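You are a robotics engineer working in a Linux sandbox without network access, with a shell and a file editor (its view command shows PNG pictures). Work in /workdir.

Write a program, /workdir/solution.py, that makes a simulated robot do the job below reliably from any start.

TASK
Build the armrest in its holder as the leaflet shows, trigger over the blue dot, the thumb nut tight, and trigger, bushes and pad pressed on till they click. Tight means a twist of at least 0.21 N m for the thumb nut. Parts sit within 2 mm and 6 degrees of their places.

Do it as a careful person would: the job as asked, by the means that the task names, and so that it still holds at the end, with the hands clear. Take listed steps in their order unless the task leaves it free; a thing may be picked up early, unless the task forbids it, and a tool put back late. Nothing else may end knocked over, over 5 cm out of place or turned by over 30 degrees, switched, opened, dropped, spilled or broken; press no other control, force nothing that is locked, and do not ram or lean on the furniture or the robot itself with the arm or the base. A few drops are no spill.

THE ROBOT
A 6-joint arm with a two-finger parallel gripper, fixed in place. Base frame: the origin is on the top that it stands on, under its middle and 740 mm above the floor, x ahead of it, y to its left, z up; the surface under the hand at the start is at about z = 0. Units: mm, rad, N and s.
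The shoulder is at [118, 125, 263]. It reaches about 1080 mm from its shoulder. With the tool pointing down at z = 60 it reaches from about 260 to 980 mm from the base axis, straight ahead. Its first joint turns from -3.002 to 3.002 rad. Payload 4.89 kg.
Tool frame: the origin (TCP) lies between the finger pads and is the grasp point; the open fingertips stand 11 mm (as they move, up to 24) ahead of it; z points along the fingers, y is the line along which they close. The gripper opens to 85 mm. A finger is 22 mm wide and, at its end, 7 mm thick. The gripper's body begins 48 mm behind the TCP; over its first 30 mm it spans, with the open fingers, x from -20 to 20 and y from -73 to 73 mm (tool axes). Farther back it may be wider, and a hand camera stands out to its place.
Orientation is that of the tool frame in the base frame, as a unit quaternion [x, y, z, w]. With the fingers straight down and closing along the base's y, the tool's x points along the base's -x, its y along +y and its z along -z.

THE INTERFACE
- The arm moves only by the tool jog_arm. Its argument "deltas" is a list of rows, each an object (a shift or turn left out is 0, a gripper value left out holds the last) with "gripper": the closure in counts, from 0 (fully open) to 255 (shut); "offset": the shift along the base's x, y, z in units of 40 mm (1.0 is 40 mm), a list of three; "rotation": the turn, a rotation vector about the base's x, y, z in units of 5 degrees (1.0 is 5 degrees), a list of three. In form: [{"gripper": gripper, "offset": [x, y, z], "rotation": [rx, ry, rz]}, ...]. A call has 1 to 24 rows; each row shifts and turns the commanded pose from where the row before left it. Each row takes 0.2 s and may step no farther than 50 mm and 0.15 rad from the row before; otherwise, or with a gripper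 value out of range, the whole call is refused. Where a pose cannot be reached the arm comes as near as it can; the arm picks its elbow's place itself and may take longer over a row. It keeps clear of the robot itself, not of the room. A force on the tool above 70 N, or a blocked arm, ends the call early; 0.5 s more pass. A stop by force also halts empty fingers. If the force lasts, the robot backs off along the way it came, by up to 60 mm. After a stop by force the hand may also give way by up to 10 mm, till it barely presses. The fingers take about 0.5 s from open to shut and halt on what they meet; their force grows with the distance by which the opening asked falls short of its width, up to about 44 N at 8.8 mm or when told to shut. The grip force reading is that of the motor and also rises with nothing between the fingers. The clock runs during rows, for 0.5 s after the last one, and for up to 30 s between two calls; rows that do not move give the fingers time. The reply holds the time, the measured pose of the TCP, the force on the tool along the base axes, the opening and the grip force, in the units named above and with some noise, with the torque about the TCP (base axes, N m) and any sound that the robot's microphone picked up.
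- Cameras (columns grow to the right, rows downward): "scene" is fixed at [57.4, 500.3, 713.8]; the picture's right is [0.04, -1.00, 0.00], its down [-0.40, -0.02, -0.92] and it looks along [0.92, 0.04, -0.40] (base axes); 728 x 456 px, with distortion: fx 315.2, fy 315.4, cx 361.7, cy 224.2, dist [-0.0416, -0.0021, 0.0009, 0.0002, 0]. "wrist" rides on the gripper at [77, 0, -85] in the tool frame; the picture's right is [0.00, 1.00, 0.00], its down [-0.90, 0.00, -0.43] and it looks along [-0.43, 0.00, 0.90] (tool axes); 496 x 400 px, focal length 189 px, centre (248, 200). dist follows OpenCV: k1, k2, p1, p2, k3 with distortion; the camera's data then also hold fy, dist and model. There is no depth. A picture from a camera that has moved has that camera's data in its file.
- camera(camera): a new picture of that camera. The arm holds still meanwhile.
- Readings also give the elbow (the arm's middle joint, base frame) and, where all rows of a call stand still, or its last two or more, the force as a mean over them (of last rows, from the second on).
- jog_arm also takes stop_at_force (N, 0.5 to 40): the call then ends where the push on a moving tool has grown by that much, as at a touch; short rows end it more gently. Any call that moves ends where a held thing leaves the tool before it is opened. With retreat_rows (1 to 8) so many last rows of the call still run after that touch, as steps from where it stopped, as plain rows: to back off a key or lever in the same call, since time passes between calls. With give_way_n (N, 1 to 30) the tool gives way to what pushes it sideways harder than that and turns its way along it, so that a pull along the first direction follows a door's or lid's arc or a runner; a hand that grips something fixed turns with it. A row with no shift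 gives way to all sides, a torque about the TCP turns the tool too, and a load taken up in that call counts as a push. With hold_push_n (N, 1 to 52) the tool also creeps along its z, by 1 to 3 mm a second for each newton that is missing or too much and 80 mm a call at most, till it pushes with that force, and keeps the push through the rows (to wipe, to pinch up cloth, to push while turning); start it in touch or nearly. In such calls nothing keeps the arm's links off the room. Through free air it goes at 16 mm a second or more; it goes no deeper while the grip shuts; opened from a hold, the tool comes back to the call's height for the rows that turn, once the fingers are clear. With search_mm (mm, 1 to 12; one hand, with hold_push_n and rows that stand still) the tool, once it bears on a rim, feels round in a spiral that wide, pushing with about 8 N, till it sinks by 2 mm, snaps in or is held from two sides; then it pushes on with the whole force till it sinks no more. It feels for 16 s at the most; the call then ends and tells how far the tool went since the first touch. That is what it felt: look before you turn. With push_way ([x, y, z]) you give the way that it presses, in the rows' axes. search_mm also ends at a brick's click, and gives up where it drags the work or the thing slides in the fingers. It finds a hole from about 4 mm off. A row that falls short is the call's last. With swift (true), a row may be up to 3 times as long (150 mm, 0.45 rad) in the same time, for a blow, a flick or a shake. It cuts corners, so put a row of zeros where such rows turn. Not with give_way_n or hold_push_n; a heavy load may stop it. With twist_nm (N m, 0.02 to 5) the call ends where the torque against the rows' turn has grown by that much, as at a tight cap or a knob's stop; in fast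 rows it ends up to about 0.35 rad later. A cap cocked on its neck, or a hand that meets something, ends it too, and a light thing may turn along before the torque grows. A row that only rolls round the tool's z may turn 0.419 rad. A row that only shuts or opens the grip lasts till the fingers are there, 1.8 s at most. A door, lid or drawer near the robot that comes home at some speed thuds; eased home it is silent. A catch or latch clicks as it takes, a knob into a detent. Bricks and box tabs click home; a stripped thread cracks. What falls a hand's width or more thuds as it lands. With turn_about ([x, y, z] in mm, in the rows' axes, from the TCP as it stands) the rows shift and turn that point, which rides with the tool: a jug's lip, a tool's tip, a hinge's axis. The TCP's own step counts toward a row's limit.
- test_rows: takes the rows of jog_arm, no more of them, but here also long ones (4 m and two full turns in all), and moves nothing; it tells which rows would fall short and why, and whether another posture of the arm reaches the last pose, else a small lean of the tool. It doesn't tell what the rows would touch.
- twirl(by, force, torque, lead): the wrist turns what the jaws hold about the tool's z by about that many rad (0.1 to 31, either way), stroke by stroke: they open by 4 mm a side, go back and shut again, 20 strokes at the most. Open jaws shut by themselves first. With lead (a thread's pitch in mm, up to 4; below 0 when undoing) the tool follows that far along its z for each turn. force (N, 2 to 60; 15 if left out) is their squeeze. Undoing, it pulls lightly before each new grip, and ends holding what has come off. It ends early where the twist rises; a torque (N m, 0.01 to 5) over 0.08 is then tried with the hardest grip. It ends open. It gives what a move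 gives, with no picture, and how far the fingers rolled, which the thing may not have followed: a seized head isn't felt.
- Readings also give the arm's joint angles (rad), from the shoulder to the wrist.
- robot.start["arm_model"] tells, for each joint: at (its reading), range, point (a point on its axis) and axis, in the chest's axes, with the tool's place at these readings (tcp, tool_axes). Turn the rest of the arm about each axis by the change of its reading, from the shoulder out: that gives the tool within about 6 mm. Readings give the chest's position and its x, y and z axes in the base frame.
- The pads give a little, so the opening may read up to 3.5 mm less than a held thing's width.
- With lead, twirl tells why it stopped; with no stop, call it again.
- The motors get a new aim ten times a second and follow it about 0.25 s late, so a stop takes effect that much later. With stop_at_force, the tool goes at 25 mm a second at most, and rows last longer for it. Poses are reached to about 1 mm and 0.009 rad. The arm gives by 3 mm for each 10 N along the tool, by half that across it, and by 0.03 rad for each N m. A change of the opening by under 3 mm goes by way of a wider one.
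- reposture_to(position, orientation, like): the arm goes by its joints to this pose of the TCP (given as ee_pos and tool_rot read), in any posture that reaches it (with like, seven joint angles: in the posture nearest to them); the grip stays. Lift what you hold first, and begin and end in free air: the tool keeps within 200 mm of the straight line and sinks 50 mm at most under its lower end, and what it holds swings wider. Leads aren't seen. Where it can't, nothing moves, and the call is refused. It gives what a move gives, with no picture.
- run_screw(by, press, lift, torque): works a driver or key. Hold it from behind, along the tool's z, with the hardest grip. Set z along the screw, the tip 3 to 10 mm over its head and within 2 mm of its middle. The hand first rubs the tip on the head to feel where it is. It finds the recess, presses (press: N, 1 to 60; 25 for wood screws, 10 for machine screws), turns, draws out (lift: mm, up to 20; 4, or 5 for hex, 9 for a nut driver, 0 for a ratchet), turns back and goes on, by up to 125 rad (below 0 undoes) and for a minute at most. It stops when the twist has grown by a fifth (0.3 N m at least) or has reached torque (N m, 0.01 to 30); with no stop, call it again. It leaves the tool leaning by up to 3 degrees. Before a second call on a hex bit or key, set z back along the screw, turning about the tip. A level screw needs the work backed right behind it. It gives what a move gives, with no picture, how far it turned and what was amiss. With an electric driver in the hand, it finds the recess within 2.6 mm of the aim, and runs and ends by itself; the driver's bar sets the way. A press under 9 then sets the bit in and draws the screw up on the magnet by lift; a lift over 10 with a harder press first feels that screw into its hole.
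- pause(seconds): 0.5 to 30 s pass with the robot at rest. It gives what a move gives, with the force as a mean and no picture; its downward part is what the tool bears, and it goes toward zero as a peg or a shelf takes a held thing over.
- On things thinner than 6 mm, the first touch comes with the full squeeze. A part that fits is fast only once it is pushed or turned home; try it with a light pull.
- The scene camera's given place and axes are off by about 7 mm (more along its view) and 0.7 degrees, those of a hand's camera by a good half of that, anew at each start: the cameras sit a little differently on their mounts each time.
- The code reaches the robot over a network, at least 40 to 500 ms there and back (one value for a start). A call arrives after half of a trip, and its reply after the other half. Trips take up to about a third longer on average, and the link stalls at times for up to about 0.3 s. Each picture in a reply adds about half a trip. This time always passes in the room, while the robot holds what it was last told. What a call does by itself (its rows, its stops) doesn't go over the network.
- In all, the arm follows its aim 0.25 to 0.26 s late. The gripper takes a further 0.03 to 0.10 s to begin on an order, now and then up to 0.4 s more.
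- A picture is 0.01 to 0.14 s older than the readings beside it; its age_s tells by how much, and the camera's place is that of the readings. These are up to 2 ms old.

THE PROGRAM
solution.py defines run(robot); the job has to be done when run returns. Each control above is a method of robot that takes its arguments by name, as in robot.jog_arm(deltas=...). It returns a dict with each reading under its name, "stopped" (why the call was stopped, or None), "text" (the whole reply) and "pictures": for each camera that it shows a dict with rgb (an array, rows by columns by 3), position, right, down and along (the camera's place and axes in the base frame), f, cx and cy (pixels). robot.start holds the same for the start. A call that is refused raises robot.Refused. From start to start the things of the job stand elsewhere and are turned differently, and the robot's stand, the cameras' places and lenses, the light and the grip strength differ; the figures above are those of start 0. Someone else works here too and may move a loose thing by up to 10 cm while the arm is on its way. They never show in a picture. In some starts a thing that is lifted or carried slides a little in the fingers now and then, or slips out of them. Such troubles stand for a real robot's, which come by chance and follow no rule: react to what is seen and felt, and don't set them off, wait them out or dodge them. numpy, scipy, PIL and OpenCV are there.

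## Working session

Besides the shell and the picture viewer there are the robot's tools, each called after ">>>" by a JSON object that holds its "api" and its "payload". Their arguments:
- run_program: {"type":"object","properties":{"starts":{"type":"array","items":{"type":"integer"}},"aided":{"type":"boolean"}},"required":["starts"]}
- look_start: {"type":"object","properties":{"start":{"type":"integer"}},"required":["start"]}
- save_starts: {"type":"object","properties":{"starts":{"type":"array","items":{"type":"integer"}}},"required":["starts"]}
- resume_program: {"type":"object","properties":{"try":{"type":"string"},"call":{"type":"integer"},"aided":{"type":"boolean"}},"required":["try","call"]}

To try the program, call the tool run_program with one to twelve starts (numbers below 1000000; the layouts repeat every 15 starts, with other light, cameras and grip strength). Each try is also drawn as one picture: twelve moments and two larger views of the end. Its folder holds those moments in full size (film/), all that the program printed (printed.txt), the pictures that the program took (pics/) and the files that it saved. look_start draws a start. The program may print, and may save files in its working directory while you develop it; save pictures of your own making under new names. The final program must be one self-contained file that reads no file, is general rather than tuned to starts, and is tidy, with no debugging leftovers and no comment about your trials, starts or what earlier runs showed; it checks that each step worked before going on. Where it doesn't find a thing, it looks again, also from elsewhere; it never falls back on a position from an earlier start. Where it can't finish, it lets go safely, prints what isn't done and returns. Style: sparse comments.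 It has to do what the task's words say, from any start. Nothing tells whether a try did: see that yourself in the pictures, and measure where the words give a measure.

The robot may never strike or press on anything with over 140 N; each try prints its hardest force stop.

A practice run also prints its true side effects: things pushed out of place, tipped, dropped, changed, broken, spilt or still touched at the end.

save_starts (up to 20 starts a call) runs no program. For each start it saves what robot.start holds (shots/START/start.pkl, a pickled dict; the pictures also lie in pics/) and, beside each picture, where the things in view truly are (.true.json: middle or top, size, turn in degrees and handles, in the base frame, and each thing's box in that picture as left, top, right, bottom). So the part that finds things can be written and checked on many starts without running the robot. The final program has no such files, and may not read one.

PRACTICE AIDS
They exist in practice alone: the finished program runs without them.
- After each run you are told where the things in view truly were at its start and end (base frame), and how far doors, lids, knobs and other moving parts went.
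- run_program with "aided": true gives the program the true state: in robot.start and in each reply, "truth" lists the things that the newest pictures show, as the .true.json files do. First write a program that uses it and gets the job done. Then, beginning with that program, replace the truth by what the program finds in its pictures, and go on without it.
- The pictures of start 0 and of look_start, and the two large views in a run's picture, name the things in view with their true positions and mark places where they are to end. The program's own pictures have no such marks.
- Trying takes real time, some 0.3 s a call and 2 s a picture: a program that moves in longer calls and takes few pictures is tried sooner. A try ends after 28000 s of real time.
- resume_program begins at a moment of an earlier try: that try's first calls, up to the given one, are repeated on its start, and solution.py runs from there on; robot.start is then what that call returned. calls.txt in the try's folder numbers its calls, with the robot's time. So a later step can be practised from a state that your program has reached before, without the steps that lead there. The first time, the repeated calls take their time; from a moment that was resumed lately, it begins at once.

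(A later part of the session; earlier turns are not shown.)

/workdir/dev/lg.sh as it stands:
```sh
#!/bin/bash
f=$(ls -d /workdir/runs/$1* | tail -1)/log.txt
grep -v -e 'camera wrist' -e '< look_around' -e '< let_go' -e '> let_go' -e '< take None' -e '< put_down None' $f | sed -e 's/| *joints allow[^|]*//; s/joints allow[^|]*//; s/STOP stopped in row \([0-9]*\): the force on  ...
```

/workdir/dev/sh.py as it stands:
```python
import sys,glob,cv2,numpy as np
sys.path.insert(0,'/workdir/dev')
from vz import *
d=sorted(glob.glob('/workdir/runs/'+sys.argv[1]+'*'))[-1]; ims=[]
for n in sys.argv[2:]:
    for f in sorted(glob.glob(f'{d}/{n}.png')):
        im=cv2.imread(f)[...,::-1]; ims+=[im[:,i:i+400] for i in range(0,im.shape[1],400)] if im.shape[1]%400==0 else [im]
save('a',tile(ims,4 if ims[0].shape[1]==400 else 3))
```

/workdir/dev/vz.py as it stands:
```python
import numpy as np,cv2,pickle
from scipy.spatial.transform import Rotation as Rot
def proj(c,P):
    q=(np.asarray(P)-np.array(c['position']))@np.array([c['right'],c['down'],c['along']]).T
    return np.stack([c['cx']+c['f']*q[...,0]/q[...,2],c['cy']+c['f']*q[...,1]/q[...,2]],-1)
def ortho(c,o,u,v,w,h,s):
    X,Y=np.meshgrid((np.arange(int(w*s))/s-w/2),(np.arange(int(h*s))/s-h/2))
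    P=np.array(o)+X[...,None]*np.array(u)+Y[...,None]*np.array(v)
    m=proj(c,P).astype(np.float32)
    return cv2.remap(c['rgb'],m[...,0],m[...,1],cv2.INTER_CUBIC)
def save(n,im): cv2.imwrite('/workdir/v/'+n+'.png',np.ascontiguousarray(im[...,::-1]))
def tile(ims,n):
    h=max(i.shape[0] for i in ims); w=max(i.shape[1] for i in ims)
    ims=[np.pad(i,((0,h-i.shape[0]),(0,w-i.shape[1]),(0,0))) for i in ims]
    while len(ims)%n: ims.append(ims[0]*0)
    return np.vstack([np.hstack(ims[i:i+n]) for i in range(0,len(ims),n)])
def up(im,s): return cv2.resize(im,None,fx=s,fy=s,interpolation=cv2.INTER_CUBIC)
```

>>> {"api": "run_program", "payload": {"starts": [30,31,32,33,34,35,36,39]}}

```text
start 30: the program ran to its end; ended at 684 s after 336 calls; force stops 0; side effects: none; picture: runs/026_start30/film.png
truly, at the start (base frame, mm): armrest column middle [901.0, -75.0, 60.0], turned 26.0 degrees; armrest sleeve middle [1112.0, 74.0, 68.0], turned -68.0 degrees; ball plunger middle [732.0, 157.0, 8.0], turned 80.0 degrees; ball plunger middle [724.0, 32.0, 20.0], turned -9.0 degrees; glide ring middle [504.0, 111.0, 26.0], turned -176.0 degrees; swivel plate middle [722.0, -80.0, 17.0], turned -176.0 degrees; steel washer middle [689.0, 49.0, 25.0], turned -176.0 degrees; height trigger middle [603.0, 164.0, 22.0], turned -91.0 degrees; thumb nut middle [731.0, 216.0, 13.0], turned -147.0 degrees; pad bush middle [498.0, -84.0, 20.0], turned -13.0 degrees; pad bush middle [687.0, 221.0, 8.0], turned 150.0 degrees; soft arm pad middle [909.0, 195.0, 24.0], turned -75.0 degrees; small parts board middle [600.0, 38.0, 15.0], turned -176.0 degrees; leaflet middle [788.0, -231.0, 133.0], turned -180.0 degrees; grease tin middle [370.0, -230.0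, 36.0], turned 180.0 degrees
truly, at the end (base frame, mm): armrest column middle [810.0, 160.0, 68.0], turned 0.0 degrees; armrest sleeve middle [833.0, 160.0, 113.0], turned 180.0 degrees; ball plunger middle [732.0, 157.0, 8.0], turned 80.0 degrees; ball plunger middle [724.0, 32.0, 20.0], turned -9.0 degrees; glide ring middle [504.0, 111.0, 26.0], turned -176.0 degrees; swivel plate middle [722.0, -80.0, 17.0], turned -176.0 degrees; steel washer middle [689.0, 49.0, 25.0], turned -176.0 degrees; height trigger middle [890.0, 160.0, 132.0], turned -180.0 degrees; thumb nut middle [731.0, 216.0, 13.0], turned -147.0 degrees; pad bush middle [498.0, -84.0, 20.0], turned -13.0 degrees; pad bush middle [687.0, 221.0, 8.0], turned 150.0 degrees; soft arm pad middle [515.0, 344.0, 15.0], turned 0.0 degrees; small parts board middle [600.0, 38.0, 15.0], turned -176.0 degrees; leaflet middle [788.0, -231.0, 133.0], turned -180.0 degrees
column@226 sleeve@502 trigger@554 Stopped: the hand cannot get at the ball plunger. Not built in: ball plunger, ball plunger, glide ring, swivel plate, washer, thumb nut, pad bush, pad bush, arm pad
cpu 190

start 31: the program ran to its end; ended at 1057 s after 687 calls; force stops 0; side effects: none; picture: runs/026_start31/film.png
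truly, at the start (base frame, mm): armrest column middle [865.0, -39.0, 60.0], turned 6.0 degrees; armrest sleeve middle [1067.0, 175.0, 56.0], turned 171.0 degrees; ball plunger middle [691.0, -123.0, 8.0], turned -6.0 degrees; ball plunger middle [462.0, 156.0, 8.0], turned -121.0 degrees; glide ring middle [480.0, 95.0, 26.0], turned -180.0 degrees; swivel plate middle [394.0, 15.0, 16.0], turned 154.0 degrees; steel washer middle [660.0, 20.0, 25.0], turned -180.0 degrees; height trigger middle [720.0, 35.0, 8.0], turned 80.0 degrees; thumb nut middle [573.0, 150.0, 6.0], turned -124.0 degrees; pad bush middle [497.0, -91.0, 20.0], turned -38.0 degrees; pad bush middle [720.0, -72.0, 8.0], turned 115.0 degrees; soft arm pad middle [1080.0, -23.0, 27.0], turned -61.0 degrees; grease tin middle [370.0, -280.0, 36.0], turned 180.0 degrees; small parts board middle [570.0, 15.0, 15.0], turned -180.0 degrees; leaflet middle [824.0, -258.0, 133.0], turned -179.0 degrees
truly, at the end (base frame, mm): armrest column middle [810.0, 110.0, 68.0], turned 0.0 degrees; armrest sleeve middle [834.0, 110.0, 113.0], turned -180.0 degrees; ball plunger middle [838.0, 109.0, 143.0], turned 172.0 degrees; swivel plate middle [811.0, 109.0, 159.0], turned -179.0 degrees; steel washer middle [660.0, 20.0, 25.0], turned -180.0 degrees; height trigger middle [890.0, 110.0, 132.0], turned 0.0 degrees; thumb nut middle [573.0, 150.0, 6.0], turned -124.0 degrees; pad bush middle [497.0, -91.0, 20.0], turned -38.0 degrees; pad bush middle [720.0, -72.0, 8.0], turned 115.0 degrees; soft arm pad middle [538.0, 325.0, 15.0], turned 0.0 degrees; small parts board middle [570.0, 15.0, 15.0], turned -180.0 degrees; sleeve board middle [1040.0, 18.0, 19.0], turned 179.0 degrees; leaflet middle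 [824.0, -258.0, 133.0], turned -179.0 degrees
column@153 sleeve@265 trigger@349 ball plunger@413 ball plunger@456 glide ring@497 Stopped: the swivel plate slipped out of the fingers. Not built in: swivel plate, washer, thumb nut, pad bush, pad bush, arm pad
cpu 109

start 32: the program ran to its end; ended at 1872 s after 928 calls; force stops 0; side effects: none; picture: runs/026_start32/film.png
truly, at the start (base frame, mm): armrest column middle [810.0, 75.0, 11.0], turned 86.0 degrees; armrest sleeve middle [908.0, 149.0, 69.0], turned -158.0 degrees; ball plunger middle [718.0, 108.0, 8.0], turned 42.0 degrees; ball plunger middle [684.0, 202.0, 8.0], turned -35.0 degrees; glide ring middle [448.0, 93.0, 26.0], turned -171.0 degrees; swivel plate middle [790.0, -83.0, 9.0], turned -173.0 degrees; steel washer middle [637.0, 48.0, 25.0], turned -171.0 degrees; height trigger middle [545.0, -54.0, 34.0], turned -23.0 degrees; thumb nut middle [754.0, 153.0, 14.0], turned 81.0 degrees; pad bush middle [488.0, 211.0, 8.0], turned -2.0 degrees; pad bush middle [730.0, 45.0, 8.0], turned -127.0 degrees; soft arm pad middle [1077.0, 294.0, 23.0], turned -41.0 degrees; small parts board middle [549.0, 28.0, 15.0], turned -171.0 degrees
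truly, at the end (base frame, mm): armrest column middle [810.0, 160.0, 68.0], turned 0.0 degrees; armrest sleeve middle [833.0, 160.0, 113.0], turned 180.0 degrees; glide ring middle [809.0, 160.0, 146.0], turned -177.0 degrees; swivel plate middle [324.0, 254.0, 9.0], turned 178.0 degrees; steel washer middle [637.0, 47.0, 25.0], turned -171.0 degrees; height trigger middle [890.0, 160.0, 132.0], turned 0.0 degrees; thumb nut middle [534.0, 346.0, 6.0], turned 104.0 degrees; pad bush middle [488.0, 211.0, 8.0], turned -2.0 degrees; pad bush middle [730.0, 45.0, 8.0], turned -127.0 degrees; soft arm pad middle [714.0, 404.0, 15.0], turned 0.0 degrees; small parts board middle [549.0, 28.0, 15.0], turned -171.0 degrees
column@1002 sleeve@1062 trigger@1125 ball plunger@1183 ball plunger@1233 glide ring@1284 Stopped: the fingers missed the swivel plate. Not built in: swivel plate, washer, thumb nut, pad bush, pad bush, arm pad
cpu 228

start 33: the program ran to its end; ended at 1866 s after 996 calls; force stops 2, the hardest at 70 N; side effects: none; picture: runs/026_start33/film.png
truly, at the start (base frame, mm): armrest column middle [770.0, 138.0, 72.0], turned 152.0 degrees; armrest sleeve middle [930.0, 196.0, 68.0], turned 66.0 degrees; ball plunger middle [547.0, 100.0, 16.0], turned 140.0 degrees; ball plunger middle [491.0, 96.0, 16.0], turned 115.0 degrees; glide ring middle [329.0, -139.0, 26.0], turned -140.0 degrees; swivel plate middle [586.0, 56.0, 9.0], turned -141.0 degrees; steel washer middle [515.0, -81.0, 25.0], turned -140.0 degrees; height trigger middle [573.0, 260.0, 22.0], turned -82.0 degrees; thumb nut middle [563.0, -145.0, 18.0], turned 145.0 degrees; pad bush middle [394.0, -269.0, 20.0], turned 29.0 degrees; pad bush middle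 [213.0, -125.0, 8.0], turned 49.0 degrees; soft arm pad middle [709.0, 329.0, 23.0], turned 170.0 degrees; grease tin middle [495.0, -467.0, 36.0], turned -135.0 degrees; small parts board middle [449.0, -143.0, 15.0], turned -140.0 degrees; leaflet middle [751.0, -197.0, 133.0], turned -135.0 degrees
truly, at the end (base frame, mm): armrest column middle [530.0, 120.0, 68.0], turned -135.0 degrees; armrest sleeve middle [547.0, 137.0, 113.0], turned -135.0 degrees; glide ring middle [531.0, 120.0, 146.0], turned -71.0 degrees; swivel plate middle [530.0, 121.0, 160.0], turned -134.0 degrees; steel washer middle [530.0, 121.0, 159.0], turned -107.0 degrees; height trigger middle [587.0, 176.0, 132.0], turned 45.0 degrees; thumb nut middle [563.0, -145.0, 18.0], turned 145.0 degrees; pad bush middle [394.0, -269.0, 20.0], turned 29.0 degrees; pad bush middle [213.0, -125.0, 8.0], turned 49.0 degrees; soft arm pad middle [709.0, 329.0, 23.0], turned 170.0 degrees; leaflet middle [784.0, -225.0, 133.0], turned -124.0 degrees; sleeve board middle [834.0, 234.0, 19.0], turned -124.0 degrees; spares carton middle [1117.0, 156.0, 35.0], turned -131.0 degrees
column@321 sleeve@374 trigger@429 ball plunger@471 ball plunger@514 glide ring@557 swivel plate@824 Stopped: the washer is not to be found. Not built in: washer, thumb nut, pad bush, pad bush, arm pad
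cpu 214

start 34: the program ran to its end; ended at 964 s after 483 calls; force stops 0; side effects: none; picture: runs/026_start34/film.png
truly, at the start (base frame, mm): armrest column middle [820.0, -634.0, 60.0], turned -104.0 degrees; armrest sleeve middle [681.0, -459.0, 56.0], turned -2.0 degrees; ball plunger middle [361.0, -244.0, 8.0], turned 72.0 degrees; ball plunger middle [598.0, -179.0, 20.0], turned -82.0 degrees; glide ring middle [528.0, -72.0, 26.0], turned 139.0 degrees; swivel plate middle [648.0, -78.0, 15.0], turned -61.0 degrees; steel washer middle [615.0, -247.0, 25.0], turned 139.0 degrees; height trigger middle [464.0, -184.0, 34.0], turned -172.0 degrees; thumb nut middle [856.0, -390.0, 6.0], turned 85.0 degrees; pad bush middle [556.0, -511.0, 8.0], turned 120.0 degrees; pad bush middle [547.0, -171.0, 20.0], turned 129.0 degrees; soft arm pad middle [1012.0, -412.0, 23.0], turned 69.0 degrees; leaflet middle [430.0, -588.0, 133.0], turned 133.0 degrees; grease tin middle [170.0, -354.0, 36.0], turned 135.0 degrees; small parts board middle [543.0, -192.0, 15.0], turned 139.0 degrees
truly, at the end (base frame, mm): armrest column middle [757.0, -389.0, 68.0], turned -45.0 degrees; armrest sleeve middle [773.0, -406.0, 113.0], turned 135.0 degrees; swivel plate middle [756.0, -389.0, 157.0], turned -45.0 degrees; soft arm pad middle [756.0, -389.0, 170.0], turned 135.0 degrees; sleeve board middle [960.0, -570.0, 19.0], turned 143.0 degrees; small parts board middle [543.0, -192.0, 15.0], turned 139.0 degrees; leaflet middle [430.0, -588.0, 133.0], turned 133.0 degrees
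column@227 sleeve@279 trigger@340 ball plunger@408 ball plunger@454 glide ring@499 swivel plate@547 washer@595 thumb nut@804 pad bush@855 pad bush@909 arm pad@963 The armrest is built.
cpu 66

start 35: the program ran to its end; ended at 1042 s after 494 calls; force stops 0; side effects: none; picture: runs/026_start35/film.png
truly, at the start (base frame, mm): armrest column middle [480.0, -241.0, 60.0], turned 35.0 degrees; armrest sleeve middle [441.0, -20.0, 68.0], turned 59.0 degrees; ball plunger middle [395.0, -742.0, 20.0], turned 135.0 degrees; ball plunger middle [422.0, -311.0, 8.0], turned 88.0 degrees; glide ring middle [292.0, -727.0, 26.0], turned -85.0 degrees; swivel plate middle [445.0, -492.0, 20.0], turned 95.0 degrees; steel washer middle [351.0, -541.0, 25.0], turned -85.0 degrees; height trigger middle [541.0, -622.0, 22.0], turned 144.0 degrees; thumb nut middle [331.0, -343.0, 14.0], turned 43.0 degrees; pad bush middle [473.0, -723.0, 20.0], turned 173.0 degrees; pad bush middle [202.0, -500.0, 8.0], turned 123.0 degrees; soft arm pad middle [270.0, -184.0, 27.0], turned 103.0 degrees; small parts board middle [364.0, -630.0, 15.0], turned -85.0 degrees; leaflet middle [662.0, -314.0, 133.0], turned -92.0 degrees; sleeve board middle [363.0, -100.0, 19.0], turned -90.0 degrees
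truly, at the end (base frame, mm): armrest column middle [290.0, -340.0, 68.0], turned -90.0 degrees; armrest sleeve middle [291.0, -317.0, 113.0], turned -90.0 degrees; soft arm pad middle [291.0, -340.0, 170.0], turned 90.0 degrees; small parts board middle [364.0, -630.0, 15.0], turned -85.0 degrees; sleeve board middle [363.0, -100.0, 19.0], turned -90.0 degrees
column@267 sleeve@350 trigger@404 ball plunger@452 ball plunger@525 glide ring@576 swivel plate@626 washer@675 thumb nut@874 pad bush@928 pad bush@983 arm pad@1040 The armrest is built.
cpu 77

start 36: the program ran to its end; ended at 2176 s after 1039 calls; force stops 0; side effects: none; picture: runs/026_start36/film.png
truly, at the start (base frame, mm): armrest column middle [967.0, 56.0, 11.0], turned 17.0 degrees; armrest sleeve middle [1065.0, 170.0, 68.0], turned 148.0 degrees; ball plunger middle [714.0, -19.0, 8.0], turned 103.0 degrees; ball plunger middle [772.0, 290.0, 8.0], turned 159.0 degrees; glide ring middle [473.0, 157.0, 26.0], turned 174.0 degrees; swivel plate middle [677.0, 225.0, 16.0], turned -88.0 degrees; steel washer middle [645.0, 65.0, 25.0], turned 174.0 degrees; height trigger middle [459.0, 250.0, 22.0], turned 10.0 degrees; thumb nut middle [828.0, 2.0, 6.0], turned 13.0 degrees; pad bush middle [807.0, 133.0, 8.0], turned -29.0 degrees; pad bush middle [527.0, 54.0, 20.0], turned -119.0 degrees; soft arm pad middle [1012.0, 414.0, 23.0], turned 66.0 degrees; leaflet middle [823.0, -181.0, 133.0], turned 179.0 degrees; small parts board middle [555.0, 69.0, 15.0], turned 174.0 degrees; grease tin middle [370.0, -180.0, 36.0], turned 180.0 degrees
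truly, at the end (base frame, mm): armrest column middle [810.0, 210.0, 68.0], turned 0.0 degrees; armrest sleeve middle [833.0, 210.0, 113.0], turned 180.0 degrees; soft arm pad middle [810.0, 211.0, 170.0], turned 0.0 degrees; sleeve board middle [1039.0, 265.0, 19.0], turned -168.0 degrees; small parts board middle [555.0, 69.0, 15.0], turned 174.0 degrees; leaflet middle [823.0, -181.0, 133.0], turned 179.0 degrees
column@190 sleeve@242 trigger@288 ball plunger@356 ball plunger@395 glide ring@435 swivel plate@479 washer@518 thumb nut@707 pad bush@757 pad bush@804 arm pad@2175 The armrest is built.
cpu 102

start 39: the program ran to its end; ended at 931 s after 468 calls; force stops 0; side effects: none; picture: runs/026_start39/film.png
truly, at the start (base frame, mm): armrest column middle [856.0, -43.0, 60.0], turned -119.0 degrees; armrest sleeve middle [1052.0, -147.0, 68.0], turned 137.0 degrees; ball plunger middle [643.0, 117.0, 20.0], turned -17.0 degrees; glide ring middle [473.0, 124.0, 26.0], turned 167.0 degrees; swivel plate middle [437.0, -58.0, 21.0], turned 137.0 degrees; steel washer middle [632.0, 11.0, 25.0], turned 167.0 degrees; height trigger middle [769.0, -22.0, 22.0], turned 165.0 degrees; thumb nut middle [556.0, -24.0, 18.0], turned 69.0 degrees; pad bush middle [862.0, 18.0, 16.0], turned -151.0 degrees; pad bush middle [630.0, -193.0, 8.0], turned -133.0 degrees; soft arm pad middle [1035.0, 149.0, 15.0], turned -166.0 degrees; small parts board middle [543.0, 26.0, 15.0], turned 167.0 degrees
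truly, at the end (base frame, mm): armrest column middle [810.0, 60.0, 68.0], turned 179.0 degrees; armrest sleeve middle [834.0, 59.0, 113.0], turned 179.0 degrees; swivel plate middle [810.0, 61.0, 157.0], turned 178.0 degrees; soft arm pad middle [810.0, 61.0, 170.0], turned 178.0 degrees; small parts board middle [543.0, 26.0, 15.0], turned 167.0 degrees; sleeve board middle [1044.0, -84.0, 19.0], turned -172.0 degrees; leaflet middle [810.0, -329.0, 133.0], turned 180.0 degrees
column@206 sleeve@261 trigger@315 ball plunger@370 ball plunger@419 glide ring@466 swivel plate@516 washer@560 thumb nut@766 pad bush@823 pad bush@875 arm pad@929 The armrest is built.
cpu 65
```

```bash
cd /workdir; dev/lg.sh 026_start31 260 | grep -v plan_aside | awk '/checkpoint swivel/{f=1} f' | head -90
```

```text
==== checkpoint swivel plate after call 294 cpu 57
> try_step seat(swivel plate,0)
> clear_site 
< clear_site None cpu2
> study <swivel plate [394.21,15.81,7.18] up[-6.5,-1.5]+ yaw153.5>
#295 15r d=[-397.6,-95.9,-101.9] g0 -> t503.8 p[383.9,31.7,84.3] F[0.4,-0.1,0.8] w85.0 
#297 9r d=[-24,16.2,-15.2] g0 -> t506.5 p[361.1,46.5,69.5] F[-0.3,-1.4,-1.2] w85.0 
< recognise True <swivel plate [394.16,15.17,6.17] up[-5.6,0.4]+ yaw153.6> support 0.78 cpu1
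< study [2] cpu1
< plan_build Plan(c0.3 w44 pt[0,0,3.5] tcp[0,0,22.7] lean6/0 open62.0/62.0 goal[809.87,110.56,147.56] up[-0.3,-0.3]+ yaw0.6) 
> take <swivel plate [394.16,15.17,6.17] up[-5.6,0.4]+ yaw153.6> Plan(c0.3 w44 pt[0,0,3.5] tcp[0,0,22.7] lean6/0 open62.0/62.0 goal[809.87,110.56,147.56] up[-0.3,-0.3]+ yaw0.6) [2]
#299 24r d=[24.2,-28.5,-7.5] g0 -> t513.0 p[385.4,17.8,62.7] F[0.5,-0.1,-0.4] w85.0 
#300 2r d=[3.6,-3,1.7] g0 -> t514.0 p[388.8,14.6,64.2] F[0.9,0.1,-0.9] w85.0 
#301 1r d=[0,0,0] g70 -> t515.0 p[388.8,14.6,64.2] F[-0.1,-0.5,0] w62.2 
#303 2r d=[0.6,0.5,-5.4] g70 -> t516.1 p[388.6,15.2,58.2] F[0.5,0,-0.4] w62.2 
#304 6r d=[3.6,-0.3,-27.3] g70 {'saf': 6} -> t517.9 p[392.8,14.5,31.8] F[-0.1,0.2,0.3] w62.2 
#305 2r d=[-0.4,0.4,-2.8] g70 -> t518.9 p[392.1,15.5,29] F[0.3,-0.5,-0.4] w62.2 
#306 1r d=[0.2,-0.3,0] g70 -> t519.7 p[392.6,14.5,28.8] F[-0.9,-0.7,-0.4] w62.2 
#307 1r d=[-0.1,0.1,0.1] g70 -> t520.5 p[392.6,14.5,28.7] F[0,0.5,0] w62.2 
#308 1r d=[0,0,0] g255 -> t522.0 p[392.5,14.6,28.8] F[-0.1,0.3,0] w43.9 gf31.4 
#309 2r d=[0,0,0] g255 -> t522.9 p[392.6,14.6,28.7] F[-1.4,1.1,4.7] w43.9 gf31.6 
#310 4r d=[0,0,25] g255 {'saf': 20} -> t524.5 p[391.5,16.1,54.6] F[0.7,-0.4,-2] w43.9 gf31.9 
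> insert seat(swivel plate,0)
#311 17r d=[418.9,93.8,161.5] g255 -> t528.7 p[813.1,110.1,213.9] F[0.7,-0.9,-1.4] w43.9 gf31.8 
< check_load View held [0.44,0.03,22.29] up[0.6,-0.1]- yaw-179.9 nominal [0,0,22.74] up[0,0]- yaw180.0 support 0.73
< follow None <sleeve [810.37,111.1,56.57] up[-0.3,-0.3]+ yaw0.6>
#313 3r d=[-2.3,-0.2,-14] g255 -> t530.1 p[810.4,109.6,200.5] F[-0.6,-0.2,-1.5] w43.9 gf32.4 
< check_load View held [0.63,0.06,22.12] up[0.6,-0.1]- yaw-179.8 nominal [0,0,22.74] up[0,0]- yaw180.0 support 0.76
< follow None <sleeve [810.37,111.1,56.57] up[-0.3,-0.3]+ yaw0.6>
#315 2r d=[0.6,0.3,-4.7] g255 -> t531.4 p[810.8,108.3,196.3] F[-0.6,-0.4,-1.3] w43.9 gf31.7 
#316 1r d=[0.1,0.8,-0.3] g255 -> t532.2 p[810.2,109.6,195.7] F[0.7,-0.1,-1.3] w43.9 gf31.8 
#317 1r d=[0.3,0.1,0] g255 -> t533.0 p[810.2,109.7,195.4] F[0.3,0.5,-1.8] w43.9 gf31.9 
> feel_in seat(swivel plate,0) -0.00
< height 25.62 
#318 7r d=[0,0,-27.6] g255 {'saf': 4} -> t535.1 p[810.3,110,175] F[-0.4,0.1,-1.3] w43.9 gf31.6 STOPF7| 
< height 5.22 
< height 5.22 
< feel_in True 
< insert None 
#319 1r d=[0,0,0] g70 -> t536.0 p[810.3,110,175.2] F[-0.5,0.2,-0.5] w61.4 
#320 3r d=[0.1,-0.1,35] g70 -> t537.2 p[810.1,109.6,212.1] F[0.2,0.6,-0.8] w61.4 
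> sits <swivel plate [809.25,110.59,152.79] up[-0.4,-0.2]+ yaw0.7> seat(swivel plate,0)
#321 1r d=[0,0,0] g0 -> t538.2 p[810.1,109.6,212] F[0.8,0.2,0.8] w84.9 
#322 2r d=[17.8,0.4,13.2] g0 -> t539.5 p[827.6,109.6,225.1] F[0,-0.1,-0.2] w84.9 
#324 20r d=[-32.7,9.3,0.1] g0 -> t544.3 p[795.1,118.9,223.9] F[-0.4,-0.8,-0.6] w84.9 
< follow None <sleeve [810.42,110.7,56.6] up[-0.2,-0.1]+ yaw0.7>
< sits False <swivel plate [809.42,111.17,149.94] up[4.3,-0.6]+ yaw0.4> [[0.02,0.48,2.31],4.55] support 0.78
< try_step False cpu4
> try_step seat(swivel plate,0)
> clear_site 
< clear_site None cpu2
> study <swivel plate [809.42,111.17,149.94] up[4.3,-0.6]+ yaw0.4>
#326 1r d=[0,0.5,3.6] g0 -> t547.2 p[795.2,119.9,228.5] F[0.3,-0.2,0.3] w84.9 
#328 13r d=[3.7,36.3,-16.6] g0 -> t550.5 p[799,155.5,210.8] F[-0.8,-1,-0.6] w84.9 
< recognise True <swivel plate [809.37,110.92,150.57] up[4.9,0.6]+ yaw0.5> support 0.84 cpu1
< study [2] cpu1
< plan_build Plan(c0.2 w44 pt[0,0,3.5] tcp[0,0,22.7] lean5/0 open62.0/62.0 goal[810.1,110.61,147.6] up[-0.2,-0.1]+ yaw0.7) 
> take <swivel plate [809.37,110.92,150.57] up[4.9,0.6]+ yaw0.5> Plan(c0.2 w44 pt[0,0,3.5] tcp[0,0,22.7] lean5/0 open62.0/62.0 goal[810.1,110.61,147.6] up[-0.2,-0.1]+ yaw0.7) [2]
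#330 10r d=[15.7,-44.5,-2.6] g0 -> t554.4 p[814,111.9,208.3] F[-0.4,0.5,-0.5] w84.9 
#331 1r d=[0,0,0] g70 -> t555.4 p[814.1,111.9,208.1] F[-0.1,0.2,0.2] w62.4 
#333 2r d=[0.1,-1,-4.9] g70 -> t556.5 p[814.1,111.2,203.1] F[-0.3,-0.3,-0.4] w62.4 
#334 6r d=[-2.3,-0.6,-27.8] g70 {'saf': 6} -> t558.3 p[812.8,110.6,175] F[0.4,-0.6,-0.6] w62.4 
#335 2r d=[-1.2,0,-1.7] g70 -> t559.3 p[811,110.2,174.3] F[0.1,-0.3,-0.3] w62.4 
#336 1r d=[0.3,0.2,-0.5] g70 -> t560.0 p[810.6,111.2,173.2] F[0.9,-0.7,-0.6] w62.4 
#337 1r d=[0.4,-0.2,0] g70 -> t561.0 p[811.8,110.6,173.8] F[0.5,-0.2,-0.6] w62.4 
#338 1r d=[0,0,0] g255 -> t562.5 p[811.9,110.7,173.9] F[-0.2,-0.3,-0.4] w44.2 gf31.7 
#339 2r d=[0,0,0] g255 -> t563.4 p[811.9,110.7,173.9] F[0.5,-0.5,1] w44.2 gf31.8 
#340 4r d=[0,0,25] g255 {'saf': 20} -> t565.0 p[811.3,109.9,198] F[0,0.3,-1.5] w44.2 gf31.7 
> insert seat(swivel plate,0)
#341 1r d=[-0.8,0.2,18.9] g255 -> t565.9 p[810.1,110.9,217] F[0,-0.7,-1.7] w44.2 gf32.1 
< check_load View held [0.34,0.03,23.43] up[-0.4,0]- yaw179.8 nominal [0,0,22.74] up[0,0]- yaw180.0 support 0.80
< follow None <sleeve [810.42,110.7,56.6] up[-0.2,-0.1]+ yaw0.7>
#343 3r d=[0.5,-0.8,-15.9] g255 -> t567.4 p[811.3,109.3,201.2] F[0.2,-0.5,-1.2] w44.2 gf32.3 
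< check_load View held [0.33,0.04,23.51] up[-0.4,0]- yaw179.7 nominal [0,0,22.74] up[0,0]- yaw180.0 support 0.81
< follow None <sleeve [810.42,110.7,56.6] up[-0.2,-0.1]+ yaw0.7>
#345 2r d=[-0.7,0.8,-4] g255 -> t568.6 p[810.2,110.2,197.9] F[0.4,0.2,-1.6] w44.2 gf31.5 
#346 1r d=[0.2,-0.1,-0.3] g255 -> t569.4 p[810.9,110.3,197.3] F[-0.1,-0.4,-1.4] w44.2 gf31.8 
#347 1r d=[-0.1,-0.1,0] g255 -> t570.2 p[810.9,110.2,197.4] F[0,-0.4,-1.2] w44.2 gf31.3 
> feel_in seat(swivel plate,0) -0.00
< height 26.19 
#348 8r d=[0,0,-28.2] g255 {'saf': 4} -> t572.4 p[811.1,111,177.5] F[-0.6,0,-2] w44.2 gf31.8 STOPF8| 
< height 6.29 
< check_load View held [0.44,0.06,23.5] up[-1.2,0]- yaw179.8 nominal [0,0,22.74] up[0,0]- yaw180.0 support 0.81
< height 6.31 
< height 6.31 
#350 2r d=[0,0,0] g255 {'hold_push_n': 8,'search_mm': 3,'push_way': [0,0,-1]} -> t589.8 p[811.5,112.2,173.9] F[-1.6,-1.1,6.8] w44.2 gf31.8 | the tool went since the first touch: [0.7,1.4,-2.1]
< height 2.71 
< feel_in True 
< insert None cpu1
#351 3r d=[0,0,2.2] g255 -> t591.0 p[812,112.4,173.9] F[-0.3,-1,2.7] w44.2 gf32.0 
```

```bash
cd /workdir && dev/lg.sh 026_start31 220 | grep -v plan_aside | awk '/checkpoint ball/{f=1} /checkpoint swivel/{f=0} f' | grep -v '^#' | head -70; ls runs/026_start31 | grep sits | tr '\n' ' '; python3 dev/sh.py 026_start31 'o2*sits*' 'o32*'
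```

```text
==== checkpoint ball plunger after call 196 cpu 51
> try_step seat(ball plunger,-28.0)
> study <ball plunger [690.44,-122.97,-0.3] yaw-8.6>
< recognise True <ball plunger [690.6,-122.57,-0.3] yaw-1.9> support 0.75
< study [2] cpu1
< plan_build Plan(c0.8 w12 pt[0,0,8] tcp[0,0,28.6] lean0/0 open30.0/30.0 goal[781.39,110.66,139.98] yaw0.1) 
> take <ball plunger [690.6,-122.57,-0.3] yaw-1.9> Plan(c0.8 w12 pt[0,0,8] tcp[0,0,28.6] lean0/0 open30.0/30.0 goal[781.39,110.66,139.98] yaw0.1) [2]
> insert seat(ball plunger,-28.0)
< check_load View held [-0.2,0,28.24] up[0.2,0]- yaw180.0 nominal [0,0,28.6] up[0,0]- yaw180.0 support 0.39
< follow None <sleeve [809.55,110.68,56.73] up[0.1,-0.2]+ yaw0.1>
< check_load View held [-0.37,-0.01,28.15] up[0.3,0]- yaw180.0 nominal [0,0,28.6] up[0,0]- yaw180.0 support 0.38
< follow None <sleeve [809.73,110.85,56.75] up[0.1,-0.3]+ yaw0.3>
> feel_in seat(ball plunger,-28.0) 5.00
< height 12.80 
< height 8.40 
< height 8.40 
< height 8.40 
< height 7.50 
< feel_in True 
< insert None 
> sits <ball plunger [784.31,106.91,142.9] up[0,-0.5]+ yaw0.2> seat(ball plunger,-28.0)
< follow None <sleeve [810,111.07,56.73] up[0.1,-0.3]+ yaw0.6>
< sits True <ball plunger [782,110.38,135.66] up[0,-0.5]+ yaw0.9> [[-0.09,0.05,0.61],0.16] support 0.37
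< try_step True cpu2
==== checkpoint ball plunger after call 231 cpu 53
> try_step seat(ball plunger,28.0)
> study <ball plunger [461.73,156.69,-0.3] yaw-1.7>
< recognise True <ball plunger [461.86,156.51,0.86] up[-0.4,0.5]+ yaw-2.1> support 0.75 cpu1
< study [2] cpu1
< plan_build Plan(c0.9 w12 pt[0,0,8] tcp[0,0,28.6] lean1/0 open30.0/30.0 goal[838.07,110.94,140.01] up[0.1,-0.3]+ yaw0.6) 
> take <ball plunger [461.86,156.51,0.86] up[-0.4,0.5]+ yaw-2.1> Plan(c0.9 w12 pt[0,0,8] tcp[0,0,28.6] lean1/0 open30.0/30.0 goal[838.07,110.94,140.01] up[0.1,-0.3]+ yaw0.6) [2]
> insert seat(ball plunger,28.0)
< check_load View held [-0.71,-0.03,30.28] up[0.2,0]- yaw-180.0 nominal [0,0,28.6] up[0,0]- yaw180.0 support 0.43
< follow None <sleeve [809.96,111.18,56.74] up[0,-0.3]+ yaw0.7>
< check_load View held [-0.76,-0.03,30.26] up[0.2,0]- yaw-180.0 nominal [0,0,28.6] up[0,0]- yaw180.0 support 0.46
< follow None <sleeve [809.75,111.2,56.81] up[0,-0.2]+ yaw0.7>
> feel_in seat(ball plunger,28.0) 5.00
< height 12.94 
< height 4.34 
< height 4.34 
< feel_in True 
< insert None 
> sits <ball plunger [838.25,111.07,139.47] yaw0.8> seat(ball plunger,28.0)
< follow None <sleeve [809.74,111.02,56.9] up[0,-0.3]+ yaw0.6>
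< sits True <ball plunger [838.22,110.99,134.93] up[-0.3,-0.3]+ yaw0.4> [[0.37,0.05,-0.25],0.37] support 0.65
< try_step True cpu2
==== checkpoint glide ring after call 263 cpu 55
> try_step seat(glide ring,0)
> study <glide ring [479.93,95.43,24.14] up[-0.4,1.1]+ yaw1.4>
< recognise True <glide ring [479.67,95.44,23.8] yaw-8.1> support 0.65 cpu1
< study [2] cpu1
< plan_build Plan(c1.0 w36 pt[0,0,2] tcp[0,0,15.8] lean0/0 open54.0/54.0 goal[809.81,110.6,151.9] up[0,-0.3]+ yaw0.6) 
> take <glide ring [479.67,95.44,23.8] yaw-8.1> Plan(c1.0 w36 pt[0,0,2] tcp[0,0,15.8] lean0/0 open54.0/54.0 goal[809.81,110.6,151.9] up[0,-0.3]+ yaw0.6) [2]
> insert seat(glide ring,0)
< check_load View held [-0.67,0.01,16.03] up[0.5,0]- yaw-180.0 nominal [0,0,15.77] up[0,0]- yaw180.0 support 0.64
< follow None <sleeve [810.21,110.95,56.84] up[-0.1,-0.3]+ yaw0.6>
< check_load View held [-0.63,0.03,16.02] up[1,0]- yaw180.0 nominal [0,0,15.77] up[0,0]- yaw180.0 support 0.67
< follow None <sleeve [810.06,111.07,56.86] up[0,-0.3]+ yaw0.7>
> feel_in seat(glide ring,0) 8.00
< height 29.65 
< height 8.65 
< height 8.65 
< feel_in True 
< insert None 
> sits <glide ring [809.93,111.05,152.5] up[0.1,-0.5]+ yaw0.7> seat(glide ring,0)
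< follow None <sleeve [810.37,111.1,56.57] up[-0.3,-0.3]+ yaw0.6>
< sits True <glide ring [809.97,111.09,144.03] up[-0.8,-0.6]+ yaw0.7> [[0.06,0.5,0.47],0.52] support 0.67
< try_step True cpu2
o078_sits.png o138_sits.png o195_sits.png o230_sits.png o262_sits.png o293_sits.png o325_sits.png o360_sits.png o390_sits.png o425_sits.png o502_sits.png o532_sits.png o562_sits.png o592_sits.png o622_sits.png o655_sits.png o686_sits.png 
```

View /workdir/v/a.png

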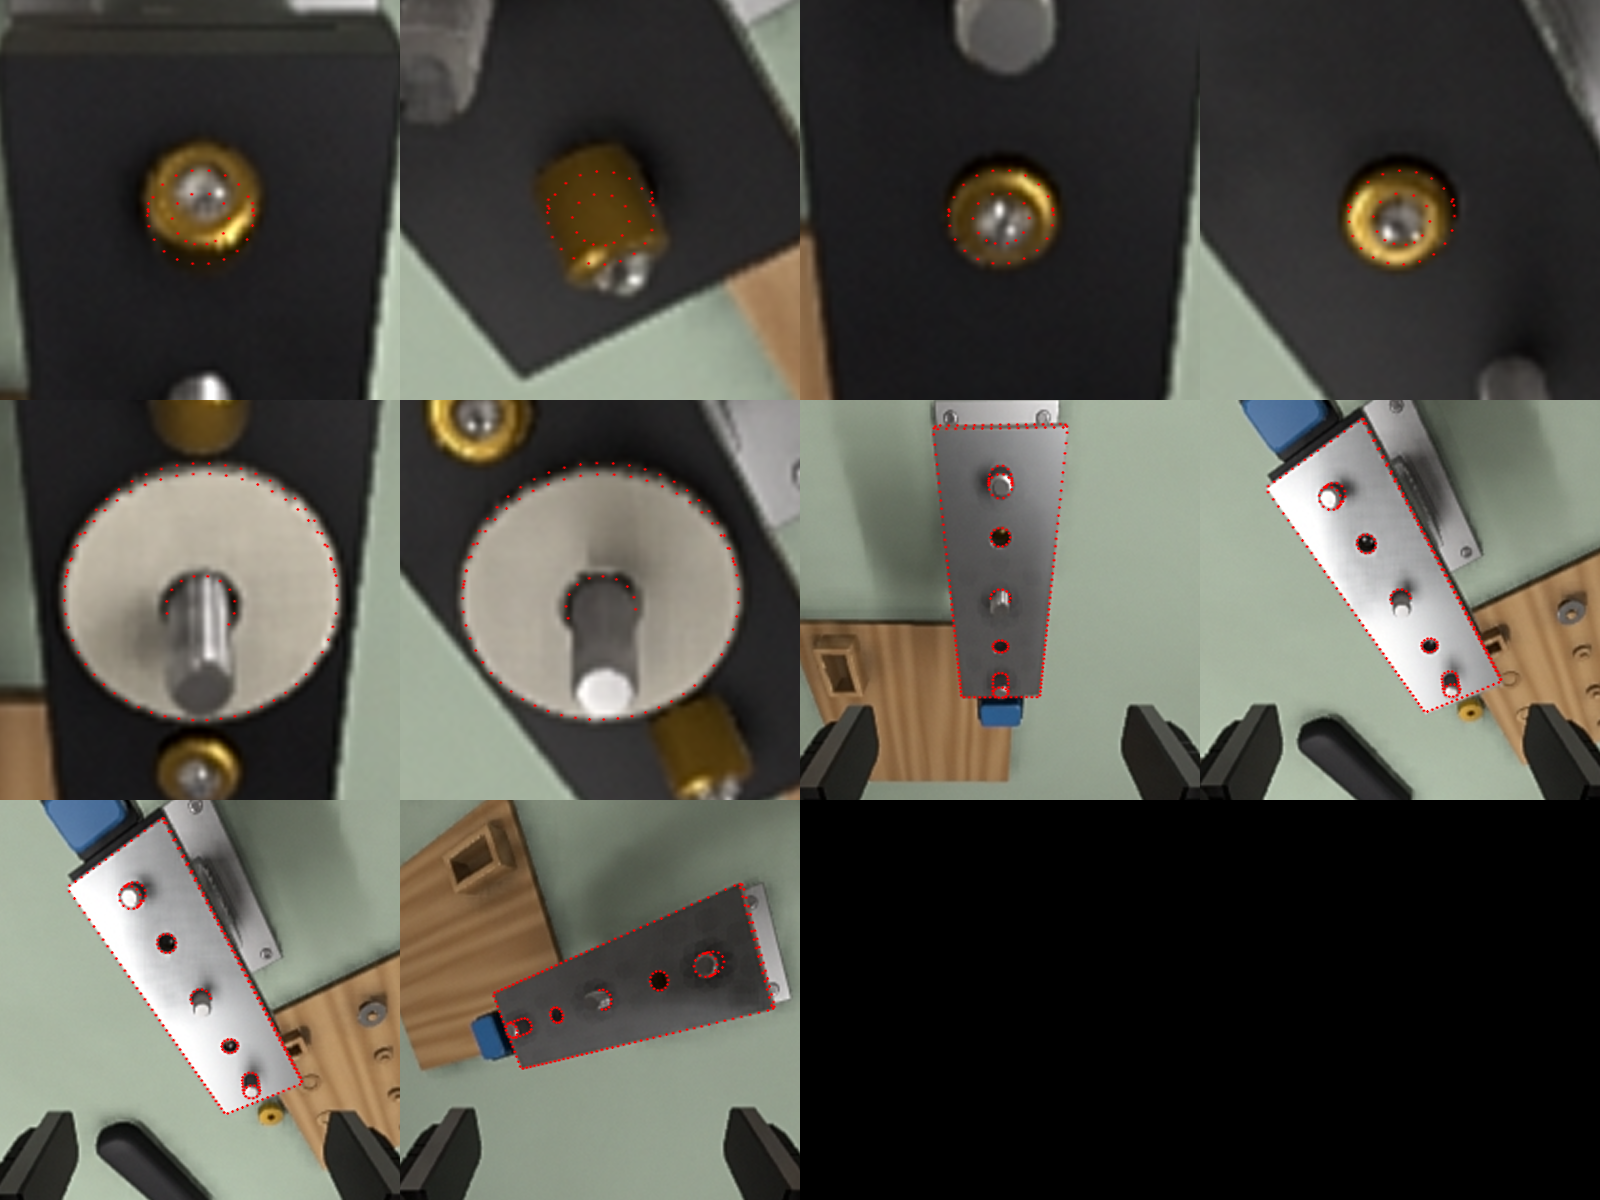

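```bash
cd /workdir && dev/lg.sh 026_start31 300 | awk '/checkpoint ball/{f=1} f' | sed -n '18,42p'; for r in 026_start3?; do :; done; for r in runs/026_*; do echo == $r; dev/lg.sh $(basename $r) 330 | awk '/^> feel_in/{s=$3} /^< height/{h=$3; if(p){print line, "-> h", h; p=0}} /search_mm/{line=s" h0="h" "$0; p=1}' | sed -e "s/2r d=\[0,0,0\] g255 {'hold_push_n'://; s/,'search_mm.*} -> t[0-9.]* p\[[^]]*\]//; s/the tool went since the first touch://" | cut -c1-200 | head -16; done
```

```text
#210 1r d=[0,0,0] g255 -> t371.5 p[690.5,-122.2,28] F[-0.4,0.7,-0.8] w12.0 gf32.3 
#211 2r d=[0,0,0] g255 -> t372.4 p[690.5,-122.2,28] F[-0.1,-0.5,-0.4] w12.0 gf31.7 
#212 4r d=[0,0,25] g255 {'saf': 20} -> t374.0 p[691,-123.7,53.4] F[0.1,0.3,0.5] w12.0 gf32.1 
> insert seat(ball plunger,-28.0)
#213 17r d=[90.7,233.9,143.6] g255 -> t378.1 p[781.7,112.7,199.8] F[0,0.3,0.3] w12.0 gf31.8 
< check_load View held [-0.2,0,28.24] up[0.2,0]- yaw180.0 nominal [0,0,28.6] up[0,0]- yaw180.0 support 0.39
< follow None <sleeve [809.55,110.68,56.73] up[0.1,-0.2]+ yaw0.1>
#215 3r d=[0.3,-2.8,-18.8] g255 -> t379.5 p[781.3,109,180.1] F[-0.3,0,-0.5] w12.0 gf31.7 
< check_load View held [-0.37,-0.01,28.15] up[0.3,0]- yaw180.0 nominal [0,0,28.6] up[0,0]- yaw180.0 support 0.38
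< follow None <sleeve [809.73,110.85,56.75] up[0.1,-0.3]+ yaw0.3>
#217 2r d=[0.8,0.7,-3.1] g255 -> t380.7 p[782.3,109.4,176] F[0.1,-0.3,0.5] w12.0 gf32.1 
#218 1r d=[-0.1,0.2,0.5] g255 -> t381.5 p[782.2,109.4,176.1] F[-0.6,-0.8,-0.2] w12.0 gf31.8 
#219 1r d=[0,0.1,0.3] g255 -> t382.3 p[782.2,109.4,176.1] F[0.4,-0.2,-0.1] w12.0 gf32.0 
> feel_in seat(ball plunger,-28.0) 5.00
< height 12.80 
#220 2r d=[0,0,-7.8] g255 {'saf': 4} -> t383.5 p[782.8,109.6,171.7] F[-0.4,0.5,0.2] w12.0 gf32.0 STOPF2| 
< height 8.40 
< height 8.40 
< height 8.40 
#221 2r d=[0,0,0] g255 {'hold_push_n': 8,'search_mm': 3,'push_way': [0,0,-1]} -> t400.7 p[784.1,107,170.8] F[-3.1,2.2,8.5] w11.5 gf32.2 | the tool went since the first touch: [1,-2.5,-1]
< height 7.50 
< feel_in True 
< insert None 
#222 3r d=[0,0,2.6] g255 -> t401.9 p[784.5,106.2,171] F[-1.8,-0.6,3.1] w11.5 gf31.9 
#223 3r d=[0,0,1] g255 -> t403.0 p[784.5,106.2,171.1] F[0.7,0.6,0.6] w11.5 gf32.0 
== runs/026_start30
seat(sleeve,0) h0=68.09 #237  8 F[1.4,3.2,4.7] w43.9 gf34.1 |  [-0.7,-1.9,0.1] -> h 0.47
seat(trigger,80.0) h0=30.24 #274  12 F[-0.1,-0.4,0.8] w23.9 gf33.9 STOP stopped in row 2: it sank and bears again,or is held from two sides; |  [1.7,-0.6,-1.4] | heard: snap -> h -2.15
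== runs/026_start31
seat(sleeve,0) h0=68.22 #127  8 F[-4,2.8,7.8] w44.1 gf31.8 |  [1.9,-0.7,-0.4] -> h -0.59
seat(ball h0=8.40 #221  8 F[-3.1,2.2,8.5] w11.5 gf32.2 |  [1,-2.5,-1] -> h 7.50
seat(swivel h0=6.31 #350  8 F[-1.6,-1.1,6.8] w44.2 gf31.8 |  [0.7,1.4,-2.1] -> h 2.71
seat(swivel h0=5.64 #415  8 F[0.5,1.7,8.1] w43.8 gf31.8 |  [0.9,-2.6,-1.8] -> h 2.74
seat(swivel h0=5.54 #647  8 F[0.1,1,6.3] w44.2 gf32.1 |  [0.5,-2.4,-1] -> h 2.43
== runs/026_start32
seat(column,0) h0=29.88 #436  8 F[1,-0.4,6.3] w45.9 gf22.8 |  [0.1,0.8,-0.9] -> h 0.34
seat(trigger,80.0) h0=33.04 #504  12 F[0.1,0.3,1.8] w24.1 gf22.9 STOP stopped in row 2: it sank and bears again,or is held from two sides; |  [1.2,-0.1,-32.2] | heard: snap -> h -0.26
== runs/026_start33
seat(column,0) h0=28.66 #154  8 F[1.3,2.1,8] w20.6 gf40.8 |  [1.2,-1.3,-0.2] -> h -0.22
seat(washer,0) h0=12.85 #525  8 F[-1.4,1.1,7.8] w22.8 gf40.9 |  [2.5,-0.5,-0.3] -> h 7.35
== runs/026_start34
seat(column,0) h0=29.30 #101  8 F[0.6,1,1] w45.9 gf30.9 STOP stopped in row 2: it sank and bears again,or is held from two sides; |  [-2,-1.1,0.1] -> h 0.57
seat(trigger,80.0) h0=32.58 #165  12 F[0,0.8,0.4] w23.8 gf30.6 STOP stopped in row 2: it sank and bears again,or is held from two sides; |  [2.6,-1.3,-33.2] | heard: snap -> h -0.72
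seat(ball h0=8.01 #201  8 F[-2.6,1.7,8.9] w11.6 gf30.7 |  [1.9,-1.2,-3.9] -> h 4.00
seat(washer,0) h0=14.17 #328  8 F[0.2,0.6,1.1] w22.7 gf30.6 STOP stopped in row 2: it sank and bears again,or is held from two sides; |  [-0.4,-0.1,-10.1] -> h 3.37
seat(arm h0=10.99 #471  25 F[-0.4,0.4,1.5] w56.2 gf29.4 STOP stopped in row 2: it sank and bears again,or is held from two sides; |  [0.3,-0.6,-8.1] | heard: snap -> h -1.36
== runs/026_start35
seat(ball h0=9.84 #252  8 F[-0.6,6.7,8] w12.0 gf36.9 |  [0.3,-1.2,0.4] -> h 5.63
seat(arm h0=11.82 #483  25 F[-0.2,-0.3,0.4] w55.6 gf36.9 STOP stopped in row 2: it sank and bears again,or is held from two sides; |  [0,0.3,-0.8] | heard: snap -> h -0.89
== runs/026_start36
seat(column,0) h0=28.94 #86  8 F[0.8,3,1] w46.6 gf30.0 |  [0.5,1.2,-0.3] -> h 0.20
seat(ball h0=7.53 #191  8 F[-1.9,2.6,6.4] w12.3 gf30.9 |  [0.6,-1.7,0.1] -> h 3.93
seat(pad h0=8.79 #383  20 F[-0.2,0,0.2] w29.1 gf31.2 STOP stopped in row 2: it sank and bears again,or is held from two sides; |  [-0.2,-0.3,-0.8] | heard: snap -> h -0.35
seat(arm h0=19.63 #482  25 F[2.5,-0.1,7] w56.0 gf30.6 |  [-2.3,-0.3,0.1] -> h 19.60
seat(arm h0=19.36 #487  25 F[3.2,-1.3,5] w56.0 gf31.1 |  [-2.2,0.1,0] -> h 19.50
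seat(arm h0=19.69 #501  25 F[3.2,0.4,8.1] w56.0 gf30.8 |  [-2.3,-0.5,0.1] -> h 19.75
seat(arm h0=19.60 #506  25 F[3.1,0.2,6.3] w56.0 gf30.6 |  [-2.5,-0.4,0.1] -> h 19.65
seat(arm h0=19.74 #520  25 F[3.3,0.2,6.2] w56.0 gf30.9 |  [-2.4,-0.3,0.1] -> h 19.89
seat(arm h0=19.64 #525  25 F[2.2,0.5,6.1] w56.0 gf30.8 |  [-2,-0.4,0.1] -> h 19.79
seat(arm h0=20.08 #560  25 F[3.7,-0.4,6.9] w56.5 gf30.9 |  [-2,0.2,0.1] -> h 20.09
seat(arm h0=20.18 #565  25 F[2.9,1,7.3] w55.9 gf31.3 |  [-2,-0.8,0.1] -> h 19.89
seat(arm h0=20.29 #578  25 F[3.8,1,6.4] w55.9 gf30.7 |  [-2.5,-0.1,0.1] -> h 20.09
seat(arm h0=19.89 #581  25 F[3,0.2,8.8] w55.9 gf30.9 |  [-2.3,-0.4,0.1] -> h 20.09
seat(arm h0=20.21 #595  25 F[3,0,6.3] w55.9 gf30.3 |  [-2.6,-0.5,0.2] -> h 20.31
seat(arm h0=20.01 #600  25 F[3.6,0.2,6.5] w55.9 gf30.6 |  [-2,-0.3,0.1] -> h 20.01
seat(arm h0=20.27 #636  25 F[4,0.1,6.1] w56.0 gf30.8 |  [-2.6,-0.2,0.1] -> h 20.07
== runs/026_start39
seat(pad h0=8.78 #385  20 F[0.7,0.1,1.2] w29.8 gf24.8 STOP stopped in row 2: it sank and bears again,or is held from two sides; |  [-0.3,0.1,-1.4] | heard: snap -> h -0.92
```

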